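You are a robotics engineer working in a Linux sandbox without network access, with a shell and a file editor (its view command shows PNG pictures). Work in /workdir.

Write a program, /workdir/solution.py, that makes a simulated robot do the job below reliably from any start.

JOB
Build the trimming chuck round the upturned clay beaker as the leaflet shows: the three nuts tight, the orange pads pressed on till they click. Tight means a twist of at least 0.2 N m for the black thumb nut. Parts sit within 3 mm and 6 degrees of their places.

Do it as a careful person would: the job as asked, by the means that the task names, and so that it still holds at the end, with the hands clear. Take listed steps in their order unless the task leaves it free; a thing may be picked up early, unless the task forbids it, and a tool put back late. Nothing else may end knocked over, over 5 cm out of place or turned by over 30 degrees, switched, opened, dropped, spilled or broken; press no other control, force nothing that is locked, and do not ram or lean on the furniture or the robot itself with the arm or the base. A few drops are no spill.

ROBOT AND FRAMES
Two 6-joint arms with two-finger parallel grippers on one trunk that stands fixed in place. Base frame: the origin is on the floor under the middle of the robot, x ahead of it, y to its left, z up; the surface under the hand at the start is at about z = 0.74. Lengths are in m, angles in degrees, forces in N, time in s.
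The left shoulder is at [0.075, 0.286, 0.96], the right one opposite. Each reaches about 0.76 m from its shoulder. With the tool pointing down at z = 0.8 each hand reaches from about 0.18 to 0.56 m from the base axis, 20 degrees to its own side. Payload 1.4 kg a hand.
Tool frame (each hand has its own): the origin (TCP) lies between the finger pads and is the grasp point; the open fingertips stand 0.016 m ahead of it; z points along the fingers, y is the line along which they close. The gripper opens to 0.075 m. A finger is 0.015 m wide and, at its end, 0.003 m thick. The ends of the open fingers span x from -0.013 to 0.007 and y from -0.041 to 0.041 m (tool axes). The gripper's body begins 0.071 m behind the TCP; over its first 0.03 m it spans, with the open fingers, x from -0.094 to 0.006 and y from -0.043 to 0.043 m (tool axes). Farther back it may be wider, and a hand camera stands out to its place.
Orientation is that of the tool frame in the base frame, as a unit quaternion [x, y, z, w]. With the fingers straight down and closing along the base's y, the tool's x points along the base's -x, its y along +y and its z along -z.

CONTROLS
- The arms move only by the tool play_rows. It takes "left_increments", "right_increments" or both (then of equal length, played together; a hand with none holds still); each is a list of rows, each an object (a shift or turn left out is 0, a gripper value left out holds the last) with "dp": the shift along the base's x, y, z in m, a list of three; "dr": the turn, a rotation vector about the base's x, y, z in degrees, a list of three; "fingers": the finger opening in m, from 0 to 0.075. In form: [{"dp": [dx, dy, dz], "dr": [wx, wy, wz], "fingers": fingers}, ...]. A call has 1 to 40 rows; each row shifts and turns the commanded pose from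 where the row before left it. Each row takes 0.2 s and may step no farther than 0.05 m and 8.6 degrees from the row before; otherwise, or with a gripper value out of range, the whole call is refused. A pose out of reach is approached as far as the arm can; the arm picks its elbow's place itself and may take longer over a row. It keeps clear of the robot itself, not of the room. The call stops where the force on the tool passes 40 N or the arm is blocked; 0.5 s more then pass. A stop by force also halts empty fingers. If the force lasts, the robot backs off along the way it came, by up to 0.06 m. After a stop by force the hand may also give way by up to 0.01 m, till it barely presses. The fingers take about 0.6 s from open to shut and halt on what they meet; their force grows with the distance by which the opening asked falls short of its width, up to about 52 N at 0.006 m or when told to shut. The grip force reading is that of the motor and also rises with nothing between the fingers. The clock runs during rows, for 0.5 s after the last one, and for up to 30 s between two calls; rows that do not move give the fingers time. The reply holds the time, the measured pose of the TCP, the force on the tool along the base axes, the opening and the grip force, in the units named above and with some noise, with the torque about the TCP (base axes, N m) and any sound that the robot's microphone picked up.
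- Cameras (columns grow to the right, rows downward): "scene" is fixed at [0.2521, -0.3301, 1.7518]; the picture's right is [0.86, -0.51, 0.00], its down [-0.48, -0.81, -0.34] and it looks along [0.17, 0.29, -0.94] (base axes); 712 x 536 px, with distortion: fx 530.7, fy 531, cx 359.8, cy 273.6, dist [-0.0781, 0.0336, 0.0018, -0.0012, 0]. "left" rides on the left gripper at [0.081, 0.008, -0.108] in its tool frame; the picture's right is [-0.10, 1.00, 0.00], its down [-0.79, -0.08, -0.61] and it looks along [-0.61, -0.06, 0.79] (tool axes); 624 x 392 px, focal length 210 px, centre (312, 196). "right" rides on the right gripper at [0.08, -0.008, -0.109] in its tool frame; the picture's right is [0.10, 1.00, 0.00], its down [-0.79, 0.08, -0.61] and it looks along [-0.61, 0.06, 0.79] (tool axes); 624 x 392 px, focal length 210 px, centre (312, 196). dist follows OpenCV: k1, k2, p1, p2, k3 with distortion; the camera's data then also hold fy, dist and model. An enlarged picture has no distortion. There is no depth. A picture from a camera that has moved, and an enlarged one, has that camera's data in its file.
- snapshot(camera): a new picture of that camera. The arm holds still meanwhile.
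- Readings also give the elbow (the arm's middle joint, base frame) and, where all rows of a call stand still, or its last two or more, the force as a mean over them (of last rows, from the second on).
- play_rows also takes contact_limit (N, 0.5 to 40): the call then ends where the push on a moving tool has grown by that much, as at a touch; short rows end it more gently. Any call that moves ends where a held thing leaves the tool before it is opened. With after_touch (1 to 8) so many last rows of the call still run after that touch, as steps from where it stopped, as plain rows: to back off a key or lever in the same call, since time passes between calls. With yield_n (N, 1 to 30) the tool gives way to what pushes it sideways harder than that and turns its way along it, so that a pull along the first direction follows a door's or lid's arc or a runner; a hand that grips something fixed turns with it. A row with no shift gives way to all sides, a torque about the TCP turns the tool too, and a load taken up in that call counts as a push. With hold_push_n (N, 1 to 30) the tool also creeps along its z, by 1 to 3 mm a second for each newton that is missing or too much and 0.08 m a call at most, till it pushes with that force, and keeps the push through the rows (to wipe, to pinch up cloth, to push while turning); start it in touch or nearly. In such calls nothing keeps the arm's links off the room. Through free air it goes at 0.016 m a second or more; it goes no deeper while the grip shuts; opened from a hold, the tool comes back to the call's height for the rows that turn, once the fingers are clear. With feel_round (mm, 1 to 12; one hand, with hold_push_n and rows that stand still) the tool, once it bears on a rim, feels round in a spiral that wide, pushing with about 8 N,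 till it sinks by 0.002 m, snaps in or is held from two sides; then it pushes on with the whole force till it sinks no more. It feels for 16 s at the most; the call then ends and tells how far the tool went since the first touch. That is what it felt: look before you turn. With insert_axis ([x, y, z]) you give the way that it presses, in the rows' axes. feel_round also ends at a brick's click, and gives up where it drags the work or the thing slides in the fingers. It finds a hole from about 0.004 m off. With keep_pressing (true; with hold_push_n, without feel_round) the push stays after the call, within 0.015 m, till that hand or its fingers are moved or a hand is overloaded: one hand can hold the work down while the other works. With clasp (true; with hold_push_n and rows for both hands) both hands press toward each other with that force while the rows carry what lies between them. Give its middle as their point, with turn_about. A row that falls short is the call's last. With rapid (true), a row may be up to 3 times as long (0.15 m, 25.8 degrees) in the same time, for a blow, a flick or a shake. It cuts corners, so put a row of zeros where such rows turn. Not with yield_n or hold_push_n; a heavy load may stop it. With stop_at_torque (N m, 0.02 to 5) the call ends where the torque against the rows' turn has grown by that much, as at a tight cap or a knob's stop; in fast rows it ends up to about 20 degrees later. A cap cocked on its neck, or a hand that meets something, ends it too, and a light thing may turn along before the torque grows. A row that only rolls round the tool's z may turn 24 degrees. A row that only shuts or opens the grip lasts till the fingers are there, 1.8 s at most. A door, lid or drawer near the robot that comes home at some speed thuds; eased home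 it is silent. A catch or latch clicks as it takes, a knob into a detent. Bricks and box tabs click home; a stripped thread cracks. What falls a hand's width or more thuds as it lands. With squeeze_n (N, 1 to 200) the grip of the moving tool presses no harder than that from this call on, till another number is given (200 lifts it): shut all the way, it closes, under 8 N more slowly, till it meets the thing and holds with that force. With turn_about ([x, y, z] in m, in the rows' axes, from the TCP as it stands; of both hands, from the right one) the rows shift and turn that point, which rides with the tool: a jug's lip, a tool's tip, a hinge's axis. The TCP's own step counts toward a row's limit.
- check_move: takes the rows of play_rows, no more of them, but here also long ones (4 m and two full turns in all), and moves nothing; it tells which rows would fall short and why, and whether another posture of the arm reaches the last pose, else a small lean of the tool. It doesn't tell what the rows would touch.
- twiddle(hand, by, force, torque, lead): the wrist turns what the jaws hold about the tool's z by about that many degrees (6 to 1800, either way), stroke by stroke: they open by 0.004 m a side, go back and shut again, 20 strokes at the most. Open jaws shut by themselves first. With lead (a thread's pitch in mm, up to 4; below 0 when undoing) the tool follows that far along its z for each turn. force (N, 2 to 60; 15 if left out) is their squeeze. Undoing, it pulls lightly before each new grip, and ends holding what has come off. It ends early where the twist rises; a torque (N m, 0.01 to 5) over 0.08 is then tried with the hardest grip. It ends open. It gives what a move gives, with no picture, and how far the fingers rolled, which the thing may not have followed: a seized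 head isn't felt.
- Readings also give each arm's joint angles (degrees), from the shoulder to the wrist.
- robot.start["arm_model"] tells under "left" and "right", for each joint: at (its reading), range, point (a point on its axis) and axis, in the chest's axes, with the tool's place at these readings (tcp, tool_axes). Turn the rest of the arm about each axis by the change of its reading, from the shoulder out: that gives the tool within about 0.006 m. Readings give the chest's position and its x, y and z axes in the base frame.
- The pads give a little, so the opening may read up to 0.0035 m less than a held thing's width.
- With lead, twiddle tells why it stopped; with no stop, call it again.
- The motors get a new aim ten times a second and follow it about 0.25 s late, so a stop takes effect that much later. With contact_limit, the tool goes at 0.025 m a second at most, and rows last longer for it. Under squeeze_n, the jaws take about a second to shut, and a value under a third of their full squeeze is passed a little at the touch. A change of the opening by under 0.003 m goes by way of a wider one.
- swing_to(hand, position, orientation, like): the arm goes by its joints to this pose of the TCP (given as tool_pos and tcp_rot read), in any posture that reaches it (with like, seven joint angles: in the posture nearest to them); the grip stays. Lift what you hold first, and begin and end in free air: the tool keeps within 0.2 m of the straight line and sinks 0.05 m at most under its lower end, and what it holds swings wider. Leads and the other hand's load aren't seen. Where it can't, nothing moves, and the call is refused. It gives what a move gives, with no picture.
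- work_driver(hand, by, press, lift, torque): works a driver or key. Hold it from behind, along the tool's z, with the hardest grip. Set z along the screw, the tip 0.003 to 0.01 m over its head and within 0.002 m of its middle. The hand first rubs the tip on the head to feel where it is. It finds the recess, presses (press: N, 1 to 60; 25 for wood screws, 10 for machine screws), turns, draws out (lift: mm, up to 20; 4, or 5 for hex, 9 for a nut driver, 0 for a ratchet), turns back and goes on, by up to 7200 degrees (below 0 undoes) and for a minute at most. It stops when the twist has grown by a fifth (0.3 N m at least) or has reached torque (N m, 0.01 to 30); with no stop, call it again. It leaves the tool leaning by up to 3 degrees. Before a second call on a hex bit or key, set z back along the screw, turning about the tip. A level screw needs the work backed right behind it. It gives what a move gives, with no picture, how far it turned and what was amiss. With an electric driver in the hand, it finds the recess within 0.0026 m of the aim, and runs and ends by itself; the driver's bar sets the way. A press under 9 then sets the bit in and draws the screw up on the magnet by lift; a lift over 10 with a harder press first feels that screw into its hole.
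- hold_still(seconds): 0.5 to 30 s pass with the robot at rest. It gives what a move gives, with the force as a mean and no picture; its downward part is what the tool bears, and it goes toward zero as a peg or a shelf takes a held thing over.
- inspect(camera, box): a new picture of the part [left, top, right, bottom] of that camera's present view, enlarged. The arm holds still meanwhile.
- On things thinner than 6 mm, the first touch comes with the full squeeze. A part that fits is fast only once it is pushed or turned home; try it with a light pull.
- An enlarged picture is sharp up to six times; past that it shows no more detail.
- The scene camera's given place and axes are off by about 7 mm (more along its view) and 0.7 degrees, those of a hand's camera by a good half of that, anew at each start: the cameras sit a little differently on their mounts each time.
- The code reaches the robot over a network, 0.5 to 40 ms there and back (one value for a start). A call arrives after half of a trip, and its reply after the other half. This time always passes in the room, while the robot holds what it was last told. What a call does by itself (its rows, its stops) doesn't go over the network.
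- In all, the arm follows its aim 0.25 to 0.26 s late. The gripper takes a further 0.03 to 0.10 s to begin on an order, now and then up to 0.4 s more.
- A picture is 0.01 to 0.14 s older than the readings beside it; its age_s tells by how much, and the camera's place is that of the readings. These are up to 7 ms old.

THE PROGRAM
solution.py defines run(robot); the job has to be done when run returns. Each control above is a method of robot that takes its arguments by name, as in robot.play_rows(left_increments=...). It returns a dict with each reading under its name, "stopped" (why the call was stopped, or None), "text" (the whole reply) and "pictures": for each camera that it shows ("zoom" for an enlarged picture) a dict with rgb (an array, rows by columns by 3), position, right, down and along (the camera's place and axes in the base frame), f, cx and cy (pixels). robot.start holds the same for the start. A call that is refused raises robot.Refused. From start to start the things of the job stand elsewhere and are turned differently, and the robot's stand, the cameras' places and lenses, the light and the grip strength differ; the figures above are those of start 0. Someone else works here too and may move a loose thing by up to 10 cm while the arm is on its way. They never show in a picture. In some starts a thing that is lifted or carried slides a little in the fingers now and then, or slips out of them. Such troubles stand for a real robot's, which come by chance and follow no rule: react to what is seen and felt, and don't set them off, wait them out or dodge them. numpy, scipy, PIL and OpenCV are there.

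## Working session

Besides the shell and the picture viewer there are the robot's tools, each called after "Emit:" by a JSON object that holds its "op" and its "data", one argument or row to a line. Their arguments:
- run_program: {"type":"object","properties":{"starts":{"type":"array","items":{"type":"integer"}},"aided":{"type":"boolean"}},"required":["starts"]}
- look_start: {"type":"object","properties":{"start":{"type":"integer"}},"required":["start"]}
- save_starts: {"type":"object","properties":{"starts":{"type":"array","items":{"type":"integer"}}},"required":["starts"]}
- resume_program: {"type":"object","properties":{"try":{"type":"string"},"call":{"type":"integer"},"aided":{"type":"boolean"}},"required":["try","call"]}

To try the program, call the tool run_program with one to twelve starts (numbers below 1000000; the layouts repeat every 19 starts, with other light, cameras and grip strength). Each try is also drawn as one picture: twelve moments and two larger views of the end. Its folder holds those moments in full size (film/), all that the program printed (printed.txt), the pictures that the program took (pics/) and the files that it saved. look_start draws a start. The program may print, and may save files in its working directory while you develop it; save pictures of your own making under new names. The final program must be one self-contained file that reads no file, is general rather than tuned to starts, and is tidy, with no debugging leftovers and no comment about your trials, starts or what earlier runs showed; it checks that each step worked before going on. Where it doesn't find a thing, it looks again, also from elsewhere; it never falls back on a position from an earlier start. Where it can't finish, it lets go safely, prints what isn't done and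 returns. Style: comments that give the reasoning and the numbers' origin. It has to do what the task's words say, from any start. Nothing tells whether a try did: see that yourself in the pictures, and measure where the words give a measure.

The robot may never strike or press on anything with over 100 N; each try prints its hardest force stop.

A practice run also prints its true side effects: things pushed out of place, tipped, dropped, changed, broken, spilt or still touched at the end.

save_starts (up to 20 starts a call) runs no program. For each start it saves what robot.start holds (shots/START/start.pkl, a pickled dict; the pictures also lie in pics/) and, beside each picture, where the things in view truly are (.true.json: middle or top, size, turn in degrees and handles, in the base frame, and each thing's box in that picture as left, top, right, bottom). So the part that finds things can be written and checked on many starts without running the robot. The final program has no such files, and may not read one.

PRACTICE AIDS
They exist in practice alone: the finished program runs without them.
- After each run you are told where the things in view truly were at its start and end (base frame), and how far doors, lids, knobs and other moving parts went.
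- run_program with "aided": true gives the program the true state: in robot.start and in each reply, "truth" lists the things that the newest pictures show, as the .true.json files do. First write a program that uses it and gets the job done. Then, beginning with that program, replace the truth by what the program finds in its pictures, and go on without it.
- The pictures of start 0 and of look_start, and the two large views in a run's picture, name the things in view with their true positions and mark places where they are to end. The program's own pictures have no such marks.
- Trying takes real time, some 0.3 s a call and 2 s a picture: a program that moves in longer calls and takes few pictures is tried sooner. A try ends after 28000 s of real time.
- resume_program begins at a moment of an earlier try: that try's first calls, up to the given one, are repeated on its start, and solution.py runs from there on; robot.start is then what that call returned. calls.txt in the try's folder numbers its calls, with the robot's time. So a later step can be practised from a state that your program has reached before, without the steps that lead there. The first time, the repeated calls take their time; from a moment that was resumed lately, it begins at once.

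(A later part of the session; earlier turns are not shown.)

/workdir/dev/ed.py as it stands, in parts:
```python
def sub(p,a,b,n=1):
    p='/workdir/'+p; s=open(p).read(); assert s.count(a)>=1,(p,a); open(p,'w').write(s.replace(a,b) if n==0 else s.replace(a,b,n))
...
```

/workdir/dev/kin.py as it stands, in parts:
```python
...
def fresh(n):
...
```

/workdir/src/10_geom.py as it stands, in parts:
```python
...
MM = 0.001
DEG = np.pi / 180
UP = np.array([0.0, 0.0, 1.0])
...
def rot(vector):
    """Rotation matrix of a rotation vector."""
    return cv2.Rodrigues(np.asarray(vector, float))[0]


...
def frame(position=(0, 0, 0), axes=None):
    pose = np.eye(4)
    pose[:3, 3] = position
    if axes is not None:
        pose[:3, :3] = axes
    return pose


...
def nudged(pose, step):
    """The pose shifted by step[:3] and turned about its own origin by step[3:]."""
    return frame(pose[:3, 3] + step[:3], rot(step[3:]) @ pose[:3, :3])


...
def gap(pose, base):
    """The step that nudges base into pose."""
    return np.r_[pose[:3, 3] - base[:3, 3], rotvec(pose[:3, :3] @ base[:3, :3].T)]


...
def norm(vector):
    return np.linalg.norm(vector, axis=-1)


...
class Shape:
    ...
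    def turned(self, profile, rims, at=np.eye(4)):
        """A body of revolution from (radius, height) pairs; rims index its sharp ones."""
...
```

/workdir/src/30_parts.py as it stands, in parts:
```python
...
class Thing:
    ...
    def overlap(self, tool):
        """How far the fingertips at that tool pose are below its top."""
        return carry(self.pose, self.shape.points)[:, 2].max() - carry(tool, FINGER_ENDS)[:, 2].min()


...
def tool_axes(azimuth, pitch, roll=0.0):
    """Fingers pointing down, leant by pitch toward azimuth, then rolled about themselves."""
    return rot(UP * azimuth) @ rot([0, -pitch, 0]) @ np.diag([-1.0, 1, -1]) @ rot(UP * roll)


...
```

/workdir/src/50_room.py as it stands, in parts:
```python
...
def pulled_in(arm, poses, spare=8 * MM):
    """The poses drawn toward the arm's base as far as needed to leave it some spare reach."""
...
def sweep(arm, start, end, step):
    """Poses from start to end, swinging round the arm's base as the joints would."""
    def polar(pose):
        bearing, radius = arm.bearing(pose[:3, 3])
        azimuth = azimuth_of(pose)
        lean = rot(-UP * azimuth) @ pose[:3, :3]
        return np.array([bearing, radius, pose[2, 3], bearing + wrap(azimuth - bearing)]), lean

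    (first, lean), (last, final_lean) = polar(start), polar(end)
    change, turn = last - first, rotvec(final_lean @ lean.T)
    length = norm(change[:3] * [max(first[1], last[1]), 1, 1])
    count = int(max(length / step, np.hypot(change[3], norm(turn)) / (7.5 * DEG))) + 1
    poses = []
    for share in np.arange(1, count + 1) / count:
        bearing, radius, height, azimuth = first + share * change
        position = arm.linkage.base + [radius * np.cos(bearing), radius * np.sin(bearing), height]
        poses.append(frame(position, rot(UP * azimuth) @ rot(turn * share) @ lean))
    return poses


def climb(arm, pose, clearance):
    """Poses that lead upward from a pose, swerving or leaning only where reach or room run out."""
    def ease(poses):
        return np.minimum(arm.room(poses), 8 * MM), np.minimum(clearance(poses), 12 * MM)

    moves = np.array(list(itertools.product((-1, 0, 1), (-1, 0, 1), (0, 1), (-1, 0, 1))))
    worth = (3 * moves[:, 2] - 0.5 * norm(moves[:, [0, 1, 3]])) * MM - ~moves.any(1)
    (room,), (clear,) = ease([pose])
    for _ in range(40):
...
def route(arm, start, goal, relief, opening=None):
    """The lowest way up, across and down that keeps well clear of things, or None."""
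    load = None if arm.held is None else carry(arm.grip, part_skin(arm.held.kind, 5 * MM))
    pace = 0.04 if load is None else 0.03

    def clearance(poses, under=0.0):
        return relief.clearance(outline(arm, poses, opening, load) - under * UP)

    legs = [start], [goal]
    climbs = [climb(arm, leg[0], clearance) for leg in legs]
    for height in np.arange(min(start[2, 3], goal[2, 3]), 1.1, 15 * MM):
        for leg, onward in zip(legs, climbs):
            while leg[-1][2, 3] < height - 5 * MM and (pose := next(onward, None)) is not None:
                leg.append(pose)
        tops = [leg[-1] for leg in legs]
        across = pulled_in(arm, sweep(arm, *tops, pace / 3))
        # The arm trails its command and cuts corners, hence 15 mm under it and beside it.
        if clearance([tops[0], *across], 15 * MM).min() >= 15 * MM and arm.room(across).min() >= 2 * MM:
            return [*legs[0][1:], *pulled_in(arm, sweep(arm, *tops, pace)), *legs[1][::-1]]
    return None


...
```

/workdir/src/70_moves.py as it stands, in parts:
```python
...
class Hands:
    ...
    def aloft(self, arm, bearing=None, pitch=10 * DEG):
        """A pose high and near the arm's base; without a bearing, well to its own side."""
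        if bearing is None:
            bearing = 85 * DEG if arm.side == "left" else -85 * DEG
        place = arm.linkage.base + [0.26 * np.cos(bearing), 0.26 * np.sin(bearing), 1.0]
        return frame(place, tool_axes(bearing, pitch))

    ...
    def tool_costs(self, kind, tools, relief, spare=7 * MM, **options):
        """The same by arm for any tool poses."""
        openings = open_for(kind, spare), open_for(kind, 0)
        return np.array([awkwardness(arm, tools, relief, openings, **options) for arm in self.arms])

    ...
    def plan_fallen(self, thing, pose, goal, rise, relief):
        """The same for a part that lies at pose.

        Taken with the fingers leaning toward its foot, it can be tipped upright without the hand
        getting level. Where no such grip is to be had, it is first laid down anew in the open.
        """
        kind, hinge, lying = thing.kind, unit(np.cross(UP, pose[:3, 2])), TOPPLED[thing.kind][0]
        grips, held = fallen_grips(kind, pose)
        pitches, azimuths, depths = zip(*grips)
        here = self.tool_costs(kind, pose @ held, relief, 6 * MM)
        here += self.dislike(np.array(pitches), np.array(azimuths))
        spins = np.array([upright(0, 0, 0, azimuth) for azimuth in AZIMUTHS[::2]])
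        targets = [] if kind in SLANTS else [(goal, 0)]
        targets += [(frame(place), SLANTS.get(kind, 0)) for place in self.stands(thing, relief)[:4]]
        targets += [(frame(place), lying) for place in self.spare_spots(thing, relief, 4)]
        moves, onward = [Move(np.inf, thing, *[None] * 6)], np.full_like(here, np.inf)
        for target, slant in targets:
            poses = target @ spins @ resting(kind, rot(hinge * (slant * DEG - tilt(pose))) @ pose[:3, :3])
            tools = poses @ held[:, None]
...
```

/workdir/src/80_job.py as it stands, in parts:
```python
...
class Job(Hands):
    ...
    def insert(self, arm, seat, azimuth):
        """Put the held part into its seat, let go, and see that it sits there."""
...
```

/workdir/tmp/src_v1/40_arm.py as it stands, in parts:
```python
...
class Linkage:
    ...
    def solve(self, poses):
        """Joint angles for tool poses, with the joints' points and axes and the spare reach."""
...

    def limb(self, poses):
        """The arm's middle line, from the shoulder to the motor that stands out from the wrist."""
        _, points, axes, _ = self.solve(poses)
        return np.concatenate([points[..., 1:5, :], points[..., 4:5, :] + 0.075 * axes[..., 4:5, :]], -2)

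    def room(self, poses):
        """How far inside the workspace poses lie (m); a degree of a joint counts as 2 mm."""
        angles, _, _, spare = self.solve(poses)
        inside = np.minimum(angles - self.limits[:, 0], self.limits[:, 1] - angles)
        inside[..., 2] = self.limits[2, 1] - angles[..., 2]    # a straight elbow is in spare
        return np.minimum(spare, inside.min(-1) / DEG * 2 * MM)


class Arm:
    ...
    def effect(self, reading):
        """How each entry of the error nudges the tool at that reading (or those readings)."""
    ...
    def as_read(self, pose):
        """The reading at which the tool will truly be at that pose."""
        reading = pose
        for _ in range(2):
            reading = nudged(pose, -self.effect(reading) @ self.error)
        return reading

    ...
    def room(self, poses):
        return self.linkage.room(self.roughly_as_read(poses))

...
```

```bash
cd /workdir; cat src/60_eyes.py src/65_survey.py
```

```text
# ---------------------------------------------------------------- looking

STANDING = doubt((4, 4, 0.2), (0.1, 0.1, 4))        # a loose part as the scene camera places it
TUMBLED = doubt(4, 8)                               # one that rests askew on other things
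FRESH_GRIP = doubt(2, 3)
FOUND = 0.4     # share of a part's visible edges that a picture must bear out
GONE = 0.25     # and the share that bare table or a shadow may feign
RESTLESS = doubt(0.2, 0.3)      # what a held part may do between two looks


class Eyes:
    """The three cameras, and joint fits of the hands and the parts to their pictures."""

    def __init__(self, robot, arms, things):
        self.robot, self.arms, self.things = robot, arms, things
        self.lenses = {name: robot.start["pictures"][name] for name in ("scene", "left", "right")}
        # The stated error of the scene camera, which is larger along its view.
        self.scene = Picture(self.lenses["scene"]).given
        self.scene_spread = doubt((8, 8, 14), 0.8)
        self.laid_out = []  # the scene camera's views of the table before anything was touched
        self.mirages = []   # parts that were not to be had where they had been seen

    def trust(self, thing):
        """How much a sighting counts, given how often one like it has come to nothing."""
        return 0.75 ** sum(other.kind == thing.kind and norm(other.middle - thing.middle) < 12 * MM
                           and other.pose[:3, 2] @ thing.pose[:3, 2] > 0.96 for other in self.mirages)

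    def camera(self, arm):
        return self.scene if arm is None else arm.pose @ arm.mount

    def in_view(self, places, margin):
        """Whether no arm comes between the scene camera and each place, give or take a margin."""
        eye = self.scene[:3, 3]
        limbs = np.concatenate([beads(arm, [arm.pose])[0] for arm in self.arms]) - eye
        return norm(np.cross(limbs, unit(places - eye)[..., None, :])).min(-1) > 0.07 + margin

    def enlarge(self, name, box, scale=1):
        data = self.robot.inspect(camera=name, box=[int(round(v)) for v in box])["pictures"]["zoom"]
        rgb = cv2.resize(data["rgb"], None, fx=scale, fy=scale)
        return Picture({**data, "rgb": rgb, **{key: data[key] * scale for key in ("f", "cx", "cy")}})

    def shoot(self, arm, centre, radius):
        """A picture, by a hand's camera or else the scene's, of a ball that big round centre."""
        name = arm.side if arm else "scene"
        lens = self.lenses[name]
        size = np.array(lens["rgb"].shape[1::-1])
        local = carry(inverse(self.camera(arm)), centre)
        local[2] = max(local[2], 0.02)
        flat = local[:2] / local[2]
        k1, k2 = lens.get("dist", (0, 0))[:2]
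        middle = flat * (1 + k1 * (flat @ flat) + k2 * (flat @ flat) ** 2) * lens["f"]
        # Enlarging past six times shows no more.
        half = size / 2 * np.clip(2 * radius / local[2] * lens["f"] / size[1], 1 / 6, 1)
        middle = np.clip(middle + [lens["cx"], lens["cy"]], half, size - half)
        picture = self.enlarge(name, [*(middle - half), *(middle + half)])
        picture.arm = arm
        if arm:
            arm.note(picture.given @ inverse(arm.given_mount))
        return picture

    def calibrate(self, arm):
        """Find where the camera truly sits on its hand, from the outline of the open fingers."""
        arm.set_fingers(WIDE_OPEN)
        picture = self.enlarge(arm.side, [225, 140, 399, 250])
        arm.mount = arm.given_mount = inverse(arm.reading) @ picture.given
        fits = []
        for depth in np.arange(-9, 10, 3) * MM:     # a wrong scale would match one finger only
            camera = Unknown(arm.given_mount, doubt(4, 0.2))
            camera.local = shifted(camera.guess, camera.guess[:3, 2] * depth)
            fits.append(Sighting(picture, camera, finger_outline(), Unknown(np.eye(4))))
            align(fits[-1:])
            adjust(fits[-1:], (8, 5, 3, 1.5, 1))
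        best = max(fits, key=lambda fit: fit.share)
        arm.mount = best.camera.local
        return best.share > 0.8

    def blockers(self, picture, poses, tools):
        """What may hide things in a picture, each as (owner, solids, pose, margin)."""
        found = [(thing, thing.shape.solids, unknown, 0.3 * MM) for thing, unknown in poses.items()]
        for arm in self.arms:
            if arm is picture.arm:
                found.append((arm, arm.solids()[:9], tools[arm], 1 * MM))
            else:
                found.append((arm, arm.solids(), tools[arm], 2.5 * MM))
                joints = arm.linkage.limb(arm.pose)
                links = [Convex(np.concatenate([corners(*[(-0.045, 0.045)] * 3) + end for end in ends]))
                         for ends in zip(joints, joints[1:])]
                found.append((arm, links, Unknown(np.eye(4)), 0.0))
        return found

    def sightings(self, picture, camera, poses, tools, shown):
        """A sighting of each of the shown things that lies within the picture."""
        eye = camera.pose[:3, 3]

        def cone(solids, unknown):
            points = carry(unknown.pose, [solid.middle for solid in solids])
            middle = points.mean(0)
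            reach = (norm(points - middle) + [solid.reach for solid in solids]).max() + 0.02
            return unit(middle - eye), np.arcsin(min(reach / norm(middle - eye), 1))

        def overlap(a, b):
            return np.arccos(np.clip(a[0] @ b[0], -1, 1)) < a[1] + b[1]

        middle, corner = unit(picture.rays(camera.pose, [picture.size / 2, (0, 0)]))
        view = middle, 1.3 * np.arccos(middle @ corner)
        blockers = [(b, cone(b[1], b[2])) for b in self.blockers(picture, poses, tools)]
        found = {}
        for thing in shown:
            own = cone(thing.shape.solids, poses[thing])
            if overlap(own, view):
                near = [b for b, other in blockers
                        if b[0] is not thing and (b[0] in self.arms or overlap(own, other))]
                found[thing] = Sighting(picture, camera, thing.shape, poses[thing],
                                        lambda near=near: [(s, u.pose, g) for _, s, u, g in near])
        return found

    def study(self, pictures, wanted, learn=True):
        """Fit the hands and the things to pictures just taken.

        Returns the share of each wanted thing's visible edges that was found (None if too
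        few are visible). Only what was found is learnt from.
        """
        tools = {arm: Unknown(arm.pose, arm.spread) for arm in self.arms}
        scene = Unknown(self.scene, self.scene_spread)
        poses = {thing: Unknown(thing.pose, thing.spread) for thing in self.things}
        for arm in self.arms:
            if arm.held:
                poses[arm.held] = Unknown(arm.grip, arm.grip_spread + RESTLESS, tools[arm])
        shown = [*wanted, *(t for t in self.things if t not in wanted and t.fitted)]
        cameras = {arm: Unknown(arm.mount, None, tools[arm]) for arm in self.arms} | {None: scene}
        seen = [self.sightings(p, cameras[p.arm], poses, tools, shown) for p in pictures]
        every = [sighting for group in seen for sighting in group.values()]
        if not every:
            return dict.fromkeys(wanted)
        align([s for group in seen for thing, s in group.items() if thing in wanted] or every)
        adjust(every)
        shares = {}
        for thing in shown:
            own = [group[thing] for group in seen if thing in group]
            count = sum(s.count for s in own)
            shares[thing] = sum(s.matched for s in own) / count if count >= 12 else None
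        self.last = seen, shares  # DEV
        if not learn or any(shares[thing] is not None and shares[thing] < FOUND for thing in wanted):
            return {thing: shares[thing] for thing in wanted}
        for arm in self.arms:
            if tools[arm].spread is not tools[arm].doubt:
                arm.learn(tools[arm])
        self.scene, self.scene_spread = scene.local, scene.spread + doubt(0.1, 0.01)
        for thing in shown:
            unknown = poses[thing]
            if unknown.doubt is not None and (shares[thing] or 0) >= FOUND:
                thing.pose = unknown.pose
                holder = next((arm for arm in self.arms if arm.held is thing), None)
                if holder:
                    holder.grip, holder.grip_spread = unknown.local, unknown.spread
                else:
                    # Half of the old doubt is kept, as one look shares its errors with the next.
                    thing.spread = (unknown.spread + thing.spread) / 2
        return {thing: shares[thing] for thing in wanted}


# ---------------------------------------------------------------- surveying the table

# What the kit holds, large things first, so that each is struck from the view before smaller
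# ones are sought.
KIT = {"plate": 1, "rack": 1, "rod": 3, "beaker": 1, "cone": 1, "slider": 3, "pad": 3,
       "spinner": 1, "nut": 3, "pin": 1}

# Colours as logarithms of their ratio to the table's, which cancels light and colour cast:
# ranges of brightness, of red over green and of green over blue. Steel has no colour of its own.
ANY, GREY = (-9, 9), (-0.16, 0.16)
TINTS = {
    "table": ((-0.8, 0.17), GREY, GREY), "plate": ((0.1, 9), GREY, GREY),
    "cone": ((0.1, 9), GREY, GREY), "nut": ((-9, -0.27), (-0.25, 0.25), (-0.3, 0.3)),
    "slider": (ANY, (-9, -0.15), (-9, -0.1)), "pad": (ANY, (0.45, 9), (0.1, 9)),
    "beaker": ((-9, 0), (0.35, 9), (0.2, 9)), "spinner": (ANY, (0.03, 0.5), (0.3, 9)),
    "rack": (ANY, (0.15, 0.75), (0.3, 9)), "steel": (ANY, (-0.3, 0.3), (-0.3, 0.3)),
}
# The turns worth trying, in degrees: up to the thing's symmetry, in steps its fit can bridge.
YAWS = {"plate": range(0, 120, 3), "rack": range(0, 180, 4), "slider": range(0, 360, 12)}
SURE = 0.65         # a fit this good is taken without looking further
TALLEST = 0.2       # things that are not of the kit are taken to be no higher than this


def attitudes(kind, roll=0):
    """The poses worth trying for a part that rests over the origin, rolled over by so many degrees."""
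    pose = resting(kind, rot([roll * DEG, 0, 0]))
    yaws = range(0, 360, 10) if roll else YAWS.get(kind, [0])
    return [upright(0, 0, 0, yaw * DEG) @ pose for yaw in yaws]


def box_mean(grid, width):
    cells = 2 * round(width / Relief.CELL / 2) + 1
    return cv2.blur(grid.astype(np.float32), (cells, cells))


class Overview:
    """All that one camera (a hand's, or else the scene's) sees of the table."""

    def __init__(self, eyes, arm=None):
        self.eyes, self.arm = eyes, arm
        self.name = arm.side if arm else "scene"
        self.size = np.array(eyes.lenses[self.name]["rgb"].shape[1::-1])
        # Doubled, a pixel is about a millimetre of table for either kind of camera.
        self.picture = eyes.enlarge(self.name, [0, 0, *self.size], scale=2)
        self.places = Relief.places()
        self.reachable = np.min([a.bearing(self.places)[1] for a in eyes.arms], 0) < 0.85
        self.reachable &= Relief.bare(eyes.arms) < TABLE + MM
        self.struck = np.zeros(self.picture.size[::-1], bool)
        self.measure_tints()
        for thing in eyes.things:
            self.strike(thing)

    def sample(self, image, heights):
        """The image as it falls on the map's cells at those heights; zero outside the view."""
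        points = np.dstack([self.places, np.broadcast_to(heights, Relief.CELLS)])
        pixels = self.picture.project(self.eyes.camera(self.arm), points)[0]
        return cv2.remap(image.astype(np.float32), pixels.astype(np.float32), None, cv2.INTER_NEAREST)

    def measure_tints(self):
        """Most of what the arms can reach is table; its colour is followed across the picture."""
        logs = np.log(cv2.GaussianBlur(self.picture.rgb, (0, 0), 1).astype(np.float32) + 8)
        self.tints = logs @ np.array([[1 / 3, 1, 0], [1 / 3, -1, 1], [1 / 3, 0, -1]], np.float32)
        x, y = np.moveaxis(self.places, -1, 0)
        middle = self.sample(self.tints, TABLE)[(x > 0.2) & (x < 0.65) & (np.abs(y) < 0.5)]
        self.tints -= np.median(middle[middle[:, 0] > np.log(9)], axis=0)
        plain = (np.abs(self.tints) < [0.2, 0.1, 0.1]).all(-1, keepdims=True)
        sums = np.dstack([self.tints * plain, plain]).astype(np.float32)
        sums = cv2.blur(cv2.blur(sums, (201, 201)), (201, 201))
        self.tints -= sums[..., :3] / (sums[..., 3:] + 0.1)

    def coloured(self, kind):
        low, high = np.array(TINTS[kind], np.float32).T
        return cv2.inRange(self.tints, low, high) > 0

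    def edgy(self):
        """Where nine enlarged pictures show sharp edges: all that gives thin steel away."""
        edgy = np.zeros_like(self.struck)
        for corner in itertools.product((0, 0.3, 0.6), repeat=2):
            tile = self.eyes.enlarge(self.name, [*self.size * corner, *self.size * np.add(corner, 0.4)])
            scale = self.picture.f / tile.f
            warp = np.c_[scale * np.eye(2), self.picture.centre - scale * tile.centre]
            edges = np.pad(norm(tile.grain)[8:-8, 8:-8], 8)
            edgy |= cv2.warpAffine(edges, warp, self.picture.size) > 0.6
        return edgy

    def silhouette(self, kind, pose, margin=0.0):
        """The pixels that a part would cover, and those within a margin of it."""
        covered = np.zeros_like(self.struck, np.uint8)
        for solid in SHAPES[kind].solids:
            pixels, depth = self.picture.project(self.eyes.camera(self.arm), carry(pose, solid.points))
            if depth.min() > 0.05:
                hull = cv2.convexHull(pixels.round().astype(np.int32))
                cv2.fillConvexPoly(covered, hull, 1)
                cv2.polylines(covered, [hull], True, 1, int(2 * margin * self.picture.f / depth.min()) + 1)
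        return covered > 0

    def strike(self, thing):
        """Mark the pixels that a known thing accounts for."""
        self.struck |= self.silhouette(thing.kind, thing.pose, 4 * MM)

    def likeness(self, kind, pose):
        """How well a pose suits the colours: the kind's own within it, the table's around it."""
        within, rim, beyond = (self.silhouette(kind, pose, margin * MM) for margin in (0, 4, 9))
        own = self.coloured(kind if kind in TINTS else "steel")
        if not within.any():
            return 0.0
        if kind != "plate" and carry(pose, part_skin(kind, 5 * MM))[:, 2].min() > TABLE + 3 * MM:
            # On a support it is seen against that, mirrors that if steel, and may be half hidden.
            return min(own[within].mean() / 0.4, 1) if kind in TINTS else 1.0
        plain = (self.coloured("table") | self.struck)[beyond & ~rim]
        return min((own & ~self.struck)[within].mean() / 0.75, 1) * min(plain.mean() / 0.9, 1) ** 2

    def spots(self, kind, height, size):
        """Places (at that height) of patches of a kind's colour and size on the open table."""
        def around(grid):
            near, far = span + 16 * MM, span + 50 * MM
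            return (box_mean(grid, far) * far ** 2 - box_mean(grid, near) * near ** 2) / (far ** 2 - near ** 2)

        span = size.max()
        own = self.sample((self.coloured(kind) if kind in TINTS else self.edgy) & ~self.struck, height)
        plain = around(self.sample(self.coloured("table") | self.struck, height))
        patch = (box_mean(box_mean(own, span), span / 2) - around(own)) * span / size.min()
        peaks = (patch > 0.2) & (patch == ndimage.maximum_filter(patch, int(span / Relief.CELL) + 3))
        score = np.where(peaks & (plain > 0.35) & self.reachable, patch * plain ** 2, 0)
        spots = []
        while score.max() > 0 and len(spots) < 2 * KIT[kind] + 8:
            place = self.places.reshape(-1, 2)[score.argmax()]
            spots.append(np.r_[place, height])
            score[norm(self.places - place) < span / 2] = 0
        return spots

    def fits(self, picture, kind, poses, slack):
        """Try poses of a part, each up to slack off, on a close-up; the best three and how they fit."""
        shape, camera = SHAPES[kind], Unknown(self.eyes.camera(self.arm))
        middle = carry(poses[0], shape.middle)
        blockers = [(t.shape.solids, t.pose, 0.3 * MM) for t in self.eyes.things
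                    if norm(t.middle - middle) < t.shape.reach + shape.reach + 0.03]
        pixel, depth = picture.project(camera.pose, middle)
        trials = []
        for pose in poses:
            trial = Sighting(picture, camera, shape, Unknown(pose), lambda: blockers)
            shift, score = best_shift(trial, int(slack * picture.f / depth))
            pose = shifted(pose, picture.ground(camera.pose, pixel + shift, middle[2]) - middle)
            trial.thing = Unknown(pose, STANDING)
            trials.append((score, trial))
        for _, trial in sorted(trials, key=by_score, reverse=True)[:3]:
            if trial.count >= 8:
                adjust([trial], (4, 2, 1))
                yield trial.share * min(best_shift(trial, 1)[1] / 0.5, 1), trial.thing.pose

    def examine(self, kind, poses, slack):
        """Which of some poses suits both the edges in a close-up and the colours best, and how well."""
        shape = SHAPES[kind]
        picture = self.eyes.shoot(self.arm, carry(poses[0], shape.middle), shape.reach + slack)
        return max(((edges * self.likeness(kind, pose), pose)
                    for edges, pose in self.fits(picture, kind, poses, slack)), key=by_score, default=(0, None))

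    def trials(self, kind, hints):
        """Close-up fits of a kind at each place where one may stand, the likeliest first."""
        shape, poses = SHAPES[kind], attitudes(kind)
        size = np.ptp(shape.bounds, axis=0)[:2]
        slack = 12 * MM + 0.1 * size.max()
        yield from (self.examine(kind, [pose], slack) for pose in hints)
        if kind == "rod":
            for rack in [thing for thing in self.eyes.things if thing.kind == "rack"]:
                yield from (self.examine(kind, [rack.pose @ hole], 4 * MM) for hole in RACK_HOLES)
            return
        level = PLATE_FACE if kind == "plate" else TABLE
        poses = [raised(pose, level + shape.bounds[0][2]) for pose in poses]
        for spot in self.spots(kind, carry(poses[0], shape.middle)[2], size):
            quality, pose = self.examine(kind, [shifted(p, spot * [1, 1, 0]) for p in poses], slack)
            if quality > FOUND and norm(carry(pose, shape.middle) - spot) > slack / 2:
                quality, pose = self.examine(kind, [pose], slack)   # it may lie farther off still
            yield quality, pose

    def find(self, kind, least, hints):
        """Add to the known things what is missing of a kind and fits at least that well.

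        Fits that fall short of that are added to the hints, for other views to try.
        """
        def same(a, b):
            return norm((a.middle - b.middle)[:2]) < 12 * MM

        known = [thing for thing in self.eyes.things if thing.kind == kind]
        missing, fits = KIT[kind] - len(known), []
        for count, (quality, pose) in enumerate(self.trials(kind, list(hints)) if missing else ()):
            thing = Thing(kind, pose, STANDING)
            if quality > FOUND and not any(same(thing, other) for other in known):
                # A plain bit of steel fits many things.
                quality *= self.eyes.trust(thing) * (0.82 if kind == "pin" else 1)
                fits = [fit for fit in fits if not same(thing, fit[1]) or fit[0] > quality]
                if not any(same(thing, fit[1]) for fit in fits):
                    fits.append((quality, thing))
            tried = count + 1 >= len(hints) + len(RACK_HOLES) * (kind == "rod")
            if tried and sum(quality > SURE for quality, _ in fits) >= missing:
                break
        fits.sort(key=by_score, reverse=True)
        self.log = [(round(q, 2), t.middle[:2].round(3), t.fallen, q > least) for q, t in fits]  # DEV
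        for quality, thing in fits[:missing]:
            if quality > least:
                self.eyes.things.append(thing)
                self.strike(thing)
            elif all(apart(thing.pose, pose) > 8 * MM for pose in hints):
                hints.append(thing.pose)

    def novelties(self, kind):
        """Pixels amid patches of a kind's colour that were not there at first and are no known part."""
        picture, camera = self.picture, self.eyes.camera(self.arm)
        change = np.min([cv2.GaussianBlur(norm(picture.tone - tone), (0, 0), 2)
                         for tone in self.eyes.laid_out], 0)
        new = (change > 2 * np.median(change) + 4) & self.coloured(kind if kind in TINTS else "steel")
        if kind not in TINTS:   # the table where a part used to stand is new and grey, too
            new &= ndimage.maximum_filter(norm(picture.grain), 9) > 0.5
        for thing in self.eyes.things:
            if thing.kind in GRIPS:
                new &= ~self.silhouette(thing.kind, thing.pose, 3 * MM)
        size = SHAPES[kind].reach / MM
        new = cv2.GaussianBlur(new.astype(np.float32), (0, 0), size / 3)
        rows, columns = np.nonzero((new > 0.06) & (new == ndimage.maximum_filter(new, int(size))))
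        pixels = np.c_[columns, rows][np.argsort(-new[rows, columns])]
        places = picture.ground(camera, pixels, TABLE)
        self.new = new  # DEV
        return pixels[self.reachable.ravel()[Relief.cells(places)] & self.eyes.in_view(places, 0.0)][:8]

    def leads(self, kind):
        """For each novelty: how well a part fits it at best, a close-up, and its likeliest poses there."""
        shape, camera, slack = SHAPES[kind], self.eyes.camera(self.arm), 8 * MM + SHAPES[kind].reach / 2
        for pixel in self.novelties(kind):
            def on_ray(height):
                return self.picture.ground(camera, pixel, height)

            levels = [TABLE]
            for thing in self.eyes.things:      # it may have landed on top of something
                top = thing.place[2] + (0 if thing.kind == "plate" else thing.shape.height)
                point = carry(inverse(thing.pose), on_ray(top))
                if not thing.fallen and min(solid.distance(point) for solid in thing.shape.solids) < 8 * MM:
                    levels.append(top)
            picture, fits = self.eyes.shoot(self.arm, on_ray(TABLE), shape.reach + slack), []
            for level, roll in itertools.product(levels, (0, *TOPPLED.get(kind, ()))):
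                poses = attitudes(kind, roll)
                place = on_ray(level + carry(poses[0], shape.middle)[2])
                poses = [shifted(pose, [*place[:2], level]) for pose in poses]
                fits += sorted(self.fits(picture, kind, poses, slack), key=by_score, reverse=True)[:2]
            fits.sort(key=by_score, reverse=True)
            print("   lead", kind, on_ray(TABLE), [(round(float(q), 2), round(tilt(p) / DEG), round((p[2, 3] - TABLE) / MM)) for q, p in fits[:6]])  # DEV
            if fits:
                yield fits[0][0], picture, [pose for _, pose in fits[:12]]

    def clutter(self):
        """How high unknown things can be in each cell, going by where the table shows.

        A thing that stands in a cell hides the table behind every point of its height.
        """
        # A black thing's lit top is no darker than a shadow, but lies close to its dark parts.
        known = ndimage.binary_dilation(self.struck, iterations=6)
        black = ndimage.binary_opening((self.tints[..., 0] < -0.9) & ~known, iterations=3)
        dim = ndimage.binary_dilation(black, iterations=25) & (self.tints[..., 0] < -0.25)
        covered = (dim | ~self.coloured("table")) & ~known
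        covered = cv2.morphologyEx(covered.astype(np.uint8), cv2.MORPH_OPEN, np.ones((5, 5)))
        # Small grey islands are drawings on a leaflet rather than table.
        _, patches, stats, _ = cv2.connectedComponentsWithStats(1 - covered)
        free = (covered == 0) & (stats[patches, cv2.CC_STAT_AREA] > 150 ** 2)
        possible = np.ones(Relief.CELLS, bool)
        heights = np.full(Relief.CELLS, TABLE, np.float32)
        for height in np.arange(0, TALLEST, 10 * MM) + TABLE:
            possible &= self.sample(free, height) == 0
            heights[possible] = height + 10 * MM
        return heights
```

```bash
cd /workdir; cat dev/kf.py; cat tmp/q.py; cat dev/h.py dev/h2.py; cat dev/stub_full.py dev/stub_land.py
```

```text
"""offline: topple one part with the earlier steps built, see whether fetch gets it"""
from kin import *
import kin
def trial(n,kind,seed):
    H=kin.HH=fresh(n); rng=np.random.default_rng(seed*100+int(n))
    seats=[s for s in H.seats if s.kind==kind]; seat=seats[rng.integers(len(seats))]
    for s in H.seats[:H.seats.index(seat)]:
        t=H.loose(s.kind)[0]; t.pose=s.ghost.pose; t.fitted=True; s.thing=t; s.done=True
    t=H.loose(kind)[0]; rel=H.relief(t)
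    for _ in range(500):
        u=rng.uniform(0,.8); c=t.place[:2]*(1-u)+seat.ghost.place[:2]*u
        roll=TOPPLED[kind][rng.integers(2) if kind=='slider' else 0]
        p=shifted(attitudes(kind,roll)[rng.integers(36)],[*(c+rng.normal(0,.025,2)),TABLE])
        if rel.clearance((carry(p,part_skin(kind,5*MM))+MM*UP)[None])[0]>=0: break
    t.pose=p; out=io.StringIO(); t0=time.time(); ok='OK  '
    with contextlib.redirect_stdout(out):
        try: H.fetch([t],seat.goal,seat.depth+15*MM)
        except Trouble as e: ok='FAIL '+str(e)
    L=[' '.join(l.split()[1:7]+[l[l.index('('):l.index(')')+1]]) if l.startswith('plan') else l for l in out.getvalue().split('\n') if l]
    mid=carry(p,t.shape.middle)
    print(n,kind,ok,f'{time.time()-t0:.0f}s',mid[:2],'r',round(min(a.bearing(mid)[1] for a in H.arms),2),'rim',round(norm(mid[:2]-H.plate.place[:2])-.112,3),L,flush=True)
if __name__=='__main__':
    for n in sys.argv[3:]:
        for kind in sys.argv[1].split(','): trial(n,kind,int(sys.argv[2]))
import sys; sys.path.insert(0,'/workdir/dev')
from kf import *
import lib
tr=Hands.travel
def travel(s,arm,goal,opening=None):
    try: tr(s,arm,goal,opening)
    except Trouble:
        E=sys.stderr; rel=s.relief(); w=max(arm.opening,opening or 0)
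        def d(p): return f"pos {p[:3,3]} az {azimuth_of(p)/DEG:.0f} pitch {np.arctan2(-p[2,0],-p[2,2])/DEG:.0f} room {arm.room(p)/MM:.0f} clear {rel.clearance(outline(arm,[p],w))[0]/MM:.0f} {rel.clearance(outline(arm,[p],w)-15*MM*UP)[0]/MM:.0f} q {arm.linkage.solve(p)[0]/DEG}"
        print('FROM',d(arm.pose),'\nTO',d(goal),arm.held,arm.linkage.limits.T/DEG,file=E)
        for i,p in enumerate(climb(arm,arm.pose,lambda P:rel.clearance(outline(arm,P,w)))):
            if i%4==0: print('  ',d(p),file=E)
        raise
Hands.travel=travel
trial('7','rod',1); trial('8','pin',1)
"""dev harness: builds state from truth, logs overlays"""
import sys,os,time; sys.path.insert(0,'/workdir/dev')
from lib import *
KIND={'chuck plate':'plate','centre pin':'pin','centring cone':'cone','leather-hard beaker':'beaker','trimming spinner':'spinner','chuck slider':'slider','chuck rod':'rod','black thumb nut':'nut','chuck pad':'pad'}
def from_truth(t):
    k=KIND[t['name']]; x,y,_=t['centre']; yaw=t['yaw']*DEG
    if k=='plate':
        th=Thing(k,upright(x,y,PLATE_FACE,yaw+90*DEG)); th.fitted=True; return th
    p=upright(x,y,t['foot_top_z'][0],yaw)
    if k=='slider': p=p@frame((-0.0228,0,0))
    return Thing(k,p,STANDING)
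class Count:
    def __init__(s,r,n=0): s._r=r; s.n=n; s.start=r.start; s.Refused=r.Refused; s.last=None; s.truth=None; s.t=0
    def __getattr__(s,k):
        f=getattr(s._r,k)
        def g(**a):
            s.n+=1; r=f(**a); s.last=r; s.t=r.get('time_s',s.t)
            if 'truth' in r: s.truth=r['truth']
            return r
        return g
def overlay(eyes,name):
    ims=[draw(list(g.values())) for g in eyes.last[0] if g]
    if ims: tile(ims,2,name+'.jpg')
def extra(text): return [l for l in text.split('\n') if l and not l.startswith(('left_','right_','chest','time_s','truth')) and 'joints allow' not in l]
KEEP=True
def devhands(robot,start,cls=None):
    robot=Count(robot); H=(cls or Hands)(robot)
    H.things+=[from_truth(t) for t in json.load(open(f'/workdir/shots/{start}/pics/000_scene.true.json'))['things'] if t['name'] in KIND]
    instrument(H); return H
def instrument(H):
    robot=H.robot
    study=H.eyes.study
    def st(P,wanted,*a,**k):
        old=[a_.pose for a_ in H.arms]; ot=[t.pose for t in wanted]; sh=study(P,wanted,*a,**k)
        print(f'[{robot.n}] look',{k.kind:v and round(v,2) for k,v in sh.items()},*[f'{a_.side[0]}d{show6(gap(a_.pose,o))}' for a_,o in zip(H.arms,old) if any(p.arm is a_ for p in P)],*[f'{t.kind}d{show6(gap(t.pose,o))}' for t,o in zip(wanted,ot) if t.kind!='plate'])
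        overlay(H.eyes,'L%04d'%robot.n)
        if KEEP: pickle.dump([[(s.picture.rgb,s.picture.f,s.picture.centre,s.camera.pose,t.kind,id(t),s.thing.pose,[([c.points for c in b[0]],b[1],b[2]) for b in s.blockers()]) for t,s in g.items()] for g in H.eyes.last[0]],open('K%04d.pkl'%robot.n,'wb'))
        return sh
    H.eyes.study=st
def save(H,name):
    mis=H.__dict__.pop('mishaps',None); r=H.robot; st=H.eyes.__dict__.pop('study',None); last=H.eyes.__dict__.pop('last',None)
    class P(pickle.Pickler):
        def persistent_id(s,o): return 'robot' if o is r else None
    P(open(f'/workdir/tmp/{name}.pkl','wb')).dump((H,r.n)); H.eyes.study=st; H.eyes.last=last; H.mishaps=mis; print('SAVED',name,'at call',r.n)
def load(robot,name):
    robot=Count(robot)
    class U(pickle.Unpickler):
        def persistent_load(s,i): return robot
    H,robot.n=U(open(f'/workdir/tmp/{name}.pkl','rb')).load(); instrument(H)
    for t in H.things: t.shape=SHAPES[t.kind]
    for k,v in dict(dropped=[],last_move=None,shunned=np.zeros((2,len(PITCHES),len(AZIMUTHS)))).items(): H.__dict__.setdefault(k,v)
    H.eyes.__dict__.setdefault('mirages',[]); H.mishaps=Trouble,robot.Refused,ValueError,cv2.error
    return H
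def rep(arm,tag,text=''):
    print(f'[{arm.robot.n}]',tag,'lag',show6(gap(arm.reading,arm.command)),'F',arm.force,'T',arm.torque,'w',arm.opening,extra(text))
"""dev runner: real Job with logging"""
from h import *
import h, traceback
h.KEEP=False
def start(robot):
    robot=Count(robot); H=Job(robot); instrument(H); watch(H); return H
def watch(H):
    import lib
    find=Overview.find
    if not hasattr(Overview,'_w'):
        Overview._w=1
        def f(s,kind,*a,**k):
            n=len(s.eyes.things); find(s,kind,*a,**k)
            if s.log: print(f'  find[{s.name}]',kind,[(float(q),*map(float,p),*['lying']*int(l),*['no']*(not ok)) for q,p,l,ok in s.log[:4]])
        Overview.find=f
        sv=Hands.survey
        def g(s):
            sv(s); n=s.robot.n
            rel=s.relief().layers[0].reshape(Relief.CELLS)
            cv2.imwrite(f'M{n:04d}.png',cv2.applyColorMap(((rel-TABLE)/0.2*255).clip(0,255).astype(np.uint8),cv2.COLORMAP_JET)[130:620,130:830][::-1,::-1])
            print('MISSING',{k:n-sum(t.kind==k for t in s.things) for k,n in KIT.items() if sum(t.kind==k for t in s.things)<n},'cal',[show6(gap(a.mount,a.given_mount))[:3] for a in s.arms])
        Hands.survey=g
        ns=Job.next_seat
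        def nx(s):
            seat=ns(s); print('=====',seat,'call',s.robot.n,'t',s.robot.t)
            if seat: save(s,f's_{tag()}_{s.robot.n}')
            return seat
        Job.next_seat=nx
def tag(): return os.path.basename(os.getcwd())

def go(H,fn):
    """run fn, keeping the chatter in log.txt and printing only its tail"""
    import io,contextlib
    with open('log.txt','w',buffering=1) as f, contextlib.redirect_stdout(f):
        try: fn()
        except BaseException: traceback.print_exc(file=f)
    L=open('log.txt').read().split('\n')
    print('\n'.join(l[:170] for l in L if l.startswith('!!')))
    print('\n'.join(l[:170] for l in L[-3:]))

def whole(H,fresh=True):
    def f():
        try:
            if fresh: H.lay_out()
            H.build(); print('BUILT',H.robot.t)
        except H.mishaps as t:
            H.free_hands(); print('GAVE UP',repr(t))
    go(H,f)
import sys; sys.path.insert(0,'/workdir/dev')
from h2 import *
def run(robot):
    whole(start(robot))
import sys; sys.path.insert(0,'/workdir/dev')
from h2 import *
def run(robot):
    H=start(robot); R=H.robot
    def f():
        H.lay_out(); rng=np.random.default_rng(int(abs(H.plate.place[0])*1e5))
        order=['pin','rod','rod','rod','spinner','pad','nut','slider','cone','beaker','pad','nut','slider','pad','nut','slider']
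        used=[]
        for kind in order:
            try:
                seat=[s for s in H.seats if s.kind==kind][rng.integers(KIT[kind])]
                goal=seat.ghost.pose
                ms=[H.plan(t,goal,seat.depth+15*MM) for t in H.loose(kind) if t not in used]
                m=min(ms,key=lambda m:m.cost)
                if not np.isfinite(m.cost): print('!! skip',kind); continue
                used.append(m.thing); H.pick(m); a=m.arm
                way=route(a,a.pose,H.holding(a,m.goal,m.placed,seat.depth+15*MM),H.relief(),a.opening)
                H.make_room(a,way)
                k=int(rng.integers(2,max(3,min(9,len(way)-3))))
                rows,last=[],a.command
                for i,p in enumerate(way[:k+3]):
                    c=a.as_read(p); s=gap(c,last); n=int(max(norm(s[:3])/0.049,norm(s[3:])/(8.5*DEG)))+1
                    rows+=[{'dp':(s[:3]/n).tolist(),'dr':(s[3:]/DEG/n).tolist(),'fingers':0.0 if i<k else open_for(kind,8*MM)}]*n; last=c
                r=R.play_rows(**{a.side+'_increments':rows}); a.take(r); a.command=a.reading
                at=(way[min(k+1,len(way)-1)]@a.grip)[:3,3]; t=a.held; a.held=None
                a.glide(pulled_in(a,[raised(a.pose,30*MM)])[0])
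                for b in H.arms: H.face(b,None)
                r=R.snapshot(camera='scene')
                c=[x for x in r['truth'] if KIND.get(x['name'])==kind]
                c=min(c,key=lambda x:norm(np.array(x['centre'][:2])-at[:2])) if c else None
                print('!! LAND',kind,'from',np.round(at,3),'->',c and (np.round((np.array(c['centre'])-at)[:2]/MM), np.round((np.array(c['foot_top_z'])-TABLE)/MM)),'h',round(t.shape.height/MM),'call',R.n)
                if c: t.pose=upright(*c['centre'][:2],c['foot_top_z'][0],c['yaw']*DEG)@frame(-t.shape.middle*[1,1,0])
            except Trouble as e:
                print('!! trouble',kind,e); H.free_hands()
    go(H,f)
```

```bash
cd /workdir; cat dev/kin.py; cd dev; timeout 300 python ../tmp/q.py 2>&1 | cut -c1-220
```

```text
"""offline kinematic run of the planner from saved survey states"""
import sys,io,contextlib,traceback; sys.path.insert(0,'/workdir/dev')
from h import *
class Dummy: Refused=KeyError
def fresh(n):
    class U(pickle.Unpickler):
        def persistent_load(s,i): return None
    old,_=U(open(f'/workdir/tmp/sv_{n}.pkl','rb')).load()
    r=Dummy(); r.start=pickle.load(open(f'/workdir/shots/{n}/start.pkl','rb'))
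    H=Job(r)
    for a,b in zip(H.arms,old.arms): a.__dict__.update({k:v for k,v in b.__dict__.items() if k not in('robot','linkage')})
    for t in old.things:
        u=Thing(t.kind,t.pose,t.spread); u.fitted=t.fitted; H.things.append(u)
        if t.kind=='plate': H.plate=u
    if n=='16': H.loose('nut')[2].pose=upright(.55,.12,TABLE)
    H.ground=old.ground; H.bench=old.bench; H.eyes.scene=old.eyes.scene
    H.survey=H.anchor=lambda *a,**k:None
    H.ground=np.maximum(np.where(old.ground==np.float32(.915),TABLE,old.ground),Relief.bare(H.arms)); H.lay_out()
    return H
STAT={}
def play(s,commands,fingers=None,**o):
    for c in commands:
        if s.linkage.room(c)<-1*MM:
            print('   SHORT',s.side,c[:3,3],s.linkage.room(c)); s.command=s.reading; return False
        s.note(c); s.command=c
    STAT['rows']=STAT.get('rows',0)+len(commands)
    if fingers is not None:
        if fingers>0: s.opening=fingers
        else:
            t=HH.last_move.thing if s.held is None else s.held
            s.opening=GRIPS[t.kind][0]*MM if sys._getframe(1).f_code.co_name=='set_fingers' else 0.0
    return True
Arm.play=play
def look(s,wanted,centre,radius,*arms):
    for a in s.arms:
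        if a.held: a.held.pose=a.pose@a.grip
    return True
Hands.look=look
def lower(s,arm,pose,azimuth,end,**k):
    ok=arm.reach_for([s.holding(arm,pose,azimuth,0)]); arm.heard_click=True
    if not ok: raise Trouble('short lowering')
    return 0.0
Hands.lower=lower
def tighten(s,seat):
    arm,pitch,az=s.strokes(seat.thing)
    print('   strokes',arm.side,round(pitch/DEG),round((az[0]-az[-1])/DEG))
    s.straddle(arm,seat.thing,az[-1],pitch,spare=RELEASE); s.rise_from(arm,seat.thing)
Job.tighten=tighten
tp=Hands.take_post
def take_post(s,*a):
    r=tp(s,*a)
    if r is None: print('   NOPOST')
    return r
Hands.take_post=take_post
Hands.check_table=Job.inspect=lambda s: None
def fail(s,*a): raise SystemError
Job.free_hands=fail
def runit(n):
    global HH
    HH=H=fresh(n)
    out=io.StringIO(); t=time.time(); STAT.clear()
    with contextlib.redirect_stdout(out):
        try: H.build()
        except SystemError: pass
        except Exception: traceback.print_exc(file=out)
    L=[l for l in out.getvalue().split('\n') if not l.startswith(('   at','   final','   lowered','   press','   bear'))]
    open(f'/workdir/tmp/kin_{n}.txt','w').write('\n'.join(L))
    P=[l.split() for l in L if l.startswith('plan')]
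    print(n,'done',sum(s.done for s in H.seats),'carries',len(P),'rows',STAT.get('rows'),'nopost',sum('NOPOST' in l for l in L),'strokes',[int(l.split()[-1]) for l in L if 'strokes' in l],f'{time.time()-t:.0f}s',[l[:130] for l in L if l.startswith(('!!','   SHORT','push')) or 'Error' in l],flush=True)
    return H
if __name__=='__main__':
    for n in sys.argv[1:]: runit(n)
FROM pos [ 0.44 -0.53  0.84] az -120 pitch -47 room 25 clear 26 6 q [-49.64  64.54  57.95  77.53  46.2   62.24] 
TO pos [ 0.44 -0.52  0.86] az -25 pitch 21 room 105 clear 26 26 q [-29.61  31.62  91.94  35.51  88.35  -4.31] None [[-148.  -88.    2.  -88.    2. -118.]
 [ 173.  118.  175.   88.  178.  118.]]
   pos [ 0.44 -0.53  0.86] az -120 pitch -47 room 21 clear 26 26 q [-49.64  63.12  57.2   79.7   46.2   62.24]
   pos [ 0.43 -0.52  0.91] az -120 pitch -47 room 8 clear 26 26 q [-49.74  56.2   57.94  85.97  46.24  62.11]
   pos [ 0.43 -0.49  0.96] az -120 pitch -41 room 9 clear 26 26 q [-46.9   43.25  66.24  84.84  50.84  67.97]
   pos [ 0.41 -0.46  1.  ] az -120 pitch -32 room 9 clear 26 26 q [-43.33  31.48  72.14  84.68  58.67  74.34]
   pos [ 0.39 -0.44  1.02] az -120 pitch -29 room 5 clear 26 26 q [-42.24  23.5   77.    86.29  61.43  76.03]
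   pos [ 0.39 -0.42  1.03] az -120 pitch -32 room 7 clear 26 26 q [-39.86  19.29  81.53  85.36  58.24  78.38]
   pos [ 0.41 -0.39  1.06] az -120 pitch -38 room 6 clear 26 26 q [-36.7   18.08  80.81  86.38  52.01  81.48]
   pos [ 0.42 -0.36  1.08] az -120 pitch -44 room 7 clear 26 26 q [-33.21  16.78  80.4   85.95  45.79  85.51]
   pos [ 0.44 -0.33  1.13] az -120 pitch -56 room 8 clear 26 26 q [-29.93  17.2   76.29  86.41  33.7   90.12]
   pos [ 0.44 -0.31  1.18] az -120 pitch -65 room 10 clear 26 26 q [-27.97  14.54  74.71  86.36  24.78  94.84]
7 rod FAIL the right arm finds no clear way 5s [ 0.49 -0.34] r 0.43 rim 0.059 ['rod 6.68 right 39 -40 -120 (-30, 0)', '   at [ 0. 23.] 0.0 lag [0. 0. 0.]', '   lowered 0.0 [0. 0. 0.]', '   at [ 0. -0.] 0.0 lag [0. 0. 0.]
FROM pos [0.34 0.01 0.81] az 130 pitch -51 room 14 clear 26 6 q [ 67.12  71.41  55.28  82.67 133.78 -50.87] 
TO pos [ 0.35 -0.    0.83] az 45 pitch 12 room 94 clear 26 26 q [45.95 36.26 91.02 40.72 90.2   0.93] None [[-148.  -88.    2.  -88.    2. -118.]
 [ 173.  118.  175.   88.  178.  118.]]
   pos [0.34 0.01 0.83] az 130 pitch -51 room 11 clear 26 26 q [ 67.12  69.56  55.41  84.39 133.78 -50.87]
   pos [ 0.34 -0.01  0.87] az 130 pitch -51 room 10 clear 26 26 q [ 66.07  58.74  65.32  84.41 134.28 -52.15]
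   pos [ 0.34 -0.04  0.92] az 130 pitch -51 room 8 clear 26 26 q [ 64.53  47.84  74.16  85.13 135.   -54.07]
   pos [ 0.34 -0.06  0.97] az 130 pitch -42 room 8 clear 26 26 q [ 61.53  35.18  78.03  85.06 128.5  -62.05]
   pos [ 0.36 -0.09  1.01] az 130 pitch -33 room 7 clear 26 26 q [ 54.4   26.93  77.03  85.2  121.84 -72.99]
   pos [ 0.37 -0.12  1.02] az 130 pitch -33 room 10 clear 26 26 q [ 50.91  21.97  81.32  83.71 122.33 -77.06]
   pos [ 0.38 -0.14  1.04] az 130 pitch -39 room 9 clear 26 26 q [ 48.09  19.45  82.47  84.56 128.55 -79.65]
   pos [ 0.41 -0.17  1.08] az 130 pitch -48 room 7 clear 26 26 q [ 44.73  18.25  81.07  85.89 137.79 -82.96]
   pos [ 0.43 -0.2   1.13] az 130 pitch -60 room 9 clear 26 26 q [ 41.12  16.9   79.5   85.51 149.99 -87.79]
   pos [ 0.43 -0.23  1.17] az 130 pitch -66 room 12 clear 26 26 q [ 38.08  12.08  78.62  84.97 155.93 -94.74]
8 pin FAIL the right arm finds no clear way 7s [ 0.58 -0.25] r 0.52 rim 0.032 ['pin 7.92 right 39 70 130 (0, 0)', 'pin 0.11 right 12 45 20 (0, 0)']
```

```bash
cd /workdir; cat dev/ed.py; python - <<'E'
import sys; sys.path.insert(0,'dev')
from ed import *
sub('src/40_arm.py','''    def limb(self, poses):''','''    def turned(self, pose, change):
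        """Where the tool gets to from a pose when the joints turn by that much."""
        _, points, axes, _ = self.solve(pose)
        for point, turn in zip(points[::-1], (axes * (change * self.sense)[:, None])[::-1]):
            pose = frame(point, rot(turn)) @ frame(-point) @ pose
        return pose

    def limb(self, poses):''')
sub('src/50_room.py','''    """Poses from start to end, swinging round the arm's base as the joints would."""''','''    """Poses from start to end, swinging level round the arm's base."""''')
sub('src/50_room.py','''        poses.append(frame(position, rot(UP * azimuth) @ rot(turn * share) @ lean))
    return poses
''','''        poses.append(frame(position, rot(UP * azimuth) @ rot(turn * share) @ lean))
    return pulled_in(arm, poses)


def unwind(arm, start, end, step):
    """The same with each joint turning evenly, which is less level but keeps off the joints' stops."""
    first, last = arm.as_read(start), arm.as_read(end)
    change = arm.linkage.solve(last)[0] - arm.linkage.solve(first)[0]
    count = int(max(norm(change * [0.6, 0.5, 0.4, 0.2, 0.2, 0]) / step, norm(change) / (7.5 * DEG))) + 1
    readings = [arm.linkage.turned(first, change * (i + 1) / count) for i in range(count)]
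    return [nudged(reading, arm.effect(reading) @ arm.error) for reading in readings]
''')
sub('src/50_room.py','''        across = pulled_in(arm, sweep(arm, *tops, pace / 3))
''','''        swing = sweep if arm.room(sweep(arm, *tops, pace / 3)).min() >= 2 * MM else unwind
        across = swing(arm, *tops, pace / 3)
''')
sub('src/50_room.py','''*pulled_in(arm, sweep(arm, *tops, pace)), *legs''','''*swing(arm, *tops, pace), *legs''')
sub('src/70_moves.py','''        here = self.tool_costs(kind, pose @ held, relief, 6 * MM)
''','''        over = max(thing.overlap(pose @ held[0]) + 6 * MM, 25 * MM)
        here = self.tool_costs(kind, pose @ held, relief, 6 * MM, rise=over)
''')
E
cat dev/lib.py | head -40
cd dev; python - <<'E'
from kin import *
H=fresh('7'); a=H.arms[1]
p=H.aloft(a); q=frame([.44,-.53,.84],tool_axes(-120*DEG,-47*DEG))
ch=a.linkage.solve(q)[0]-a.linkage.solve(p)[0]
print(gap(a.linkage.turned(p,ch),q))
w=unwind(a,p,q,.04); print(len(w),gap(w[-1],q), [round(norm(x[:3,3]-y[:3,3]),3) for x,y in zip(w,w[1:])])
E
timeout 300 python ../tmp/q.py 2>&1 | cut -c1-300
```

```text
def sub(p,a,b,n=1):
    p='/workdir/'+p; s=open(p).read(); assert s.count(a)>=1,(p,a); open(p,'w').write(s.replace(a,b) if n==0 else s.replace(a,b,n))
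def cut(p,a,b,new):
    p='/workdir/'+p; s=open(p).read(); i=s.index(a); j=s.index(b,i) if b else len(s); open(p,'w').write(s[:i]+new+s[j:])
import glob,pickle,json,sys,traceback
for _f in sorted(glob.glob('/workdir/src/*.py')): exec(compile(open(_f).read(),_f,'exec'))
np.set_printoptions(precision=2,suppress=True,linewidth=170)
def loadpic(path):
    d=json.load(open(path.replace('.png','.json'))); d['rgb']=cv2.imread(path)[...,::-1]; return Picture(d)
def draw(sightings,scale=1,img=None):
    p=sightings[0].picture
    im=cv2.resize(p.rgb[...,::-1],None,fx=scale,fy=scale,interpolation=cv2.INTER_CUBIC) if img is None else img
    for s in sightings:
        s.search(4)
        if not s.count: continue
        miss,tr=s.misses(1.0)
        for q,m,t in zip(s.pixels,miss,tr):
            c=(0,255,0) if abs(m)<1.5 and t>0.02 else (255,0,255)
            x,y=((q+0.5)*scale-0.5).round().astype(int)
            im[y:y+1+(scale>1),x:x+1+(scale>1)]=c
    return im
def tile(ims,cols,path):
    h=max(i.shape[0] for i in ims); w=max(i.shape[1] for i in ims)
    T=[np.pad(i,((0,h-i.shape[0]),(0,w-i.shape[1]),(0,0))) for i in ims]
    while len(T)%cols: T.append(np.zeros((h,w,3),np.uint8))
    cv2.imwrite(path,np.vstack([np.hstack(T[i:i+cols]) for i in range(0,len(T),cols)]))
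def show6(v): return np.r_[v[:3]*1000,v[3:]/DEG].round(2)
[ 0. -0. -0. -0. -0. -0.]
20 [-0. -0. -0. -0. -0. -0.] [np.float64(0.02), np.float64(0.02), np.float64(0.02), np.float64(0.02), np.float64(0.02), np.float64(0.021), np.float64(0.021), np.float64(0.021), np.float64(0.021), np.float64(0.021), np.float64(0.021), np.float64(0.021), np.float64(0.021), np.float64(0.021), np.float64(0.021), np.float64(0.021), np.float64(0.021), np.float64(0.021), np.float64(0.021)]
7 rod OK   4s [ 0.49 -0.34] r 0.43 rim 0.059 ['rod 6.68 right 39 -40 -120 (-30, 0)', '   at [ 0. 23.] 0.0 lag [0. 0. 0.]', '   lowered 0.0 [0. 0. 0.]', '   at [ 0. -0.] 0.0 lag [0. 0. 0.]', '   final rod for the rack [ 0. -1.] 0.0', 'rod 3.72 right 21 -25 0 (0, 0)']
8 pin OK   6s [ 0.58 -0.25] r 0.52 rim 0.032 ['pin 7.92 right 39 70 130 (0, 0)', 'pin 0.11 right 12 45 20 (0, 0)']
```

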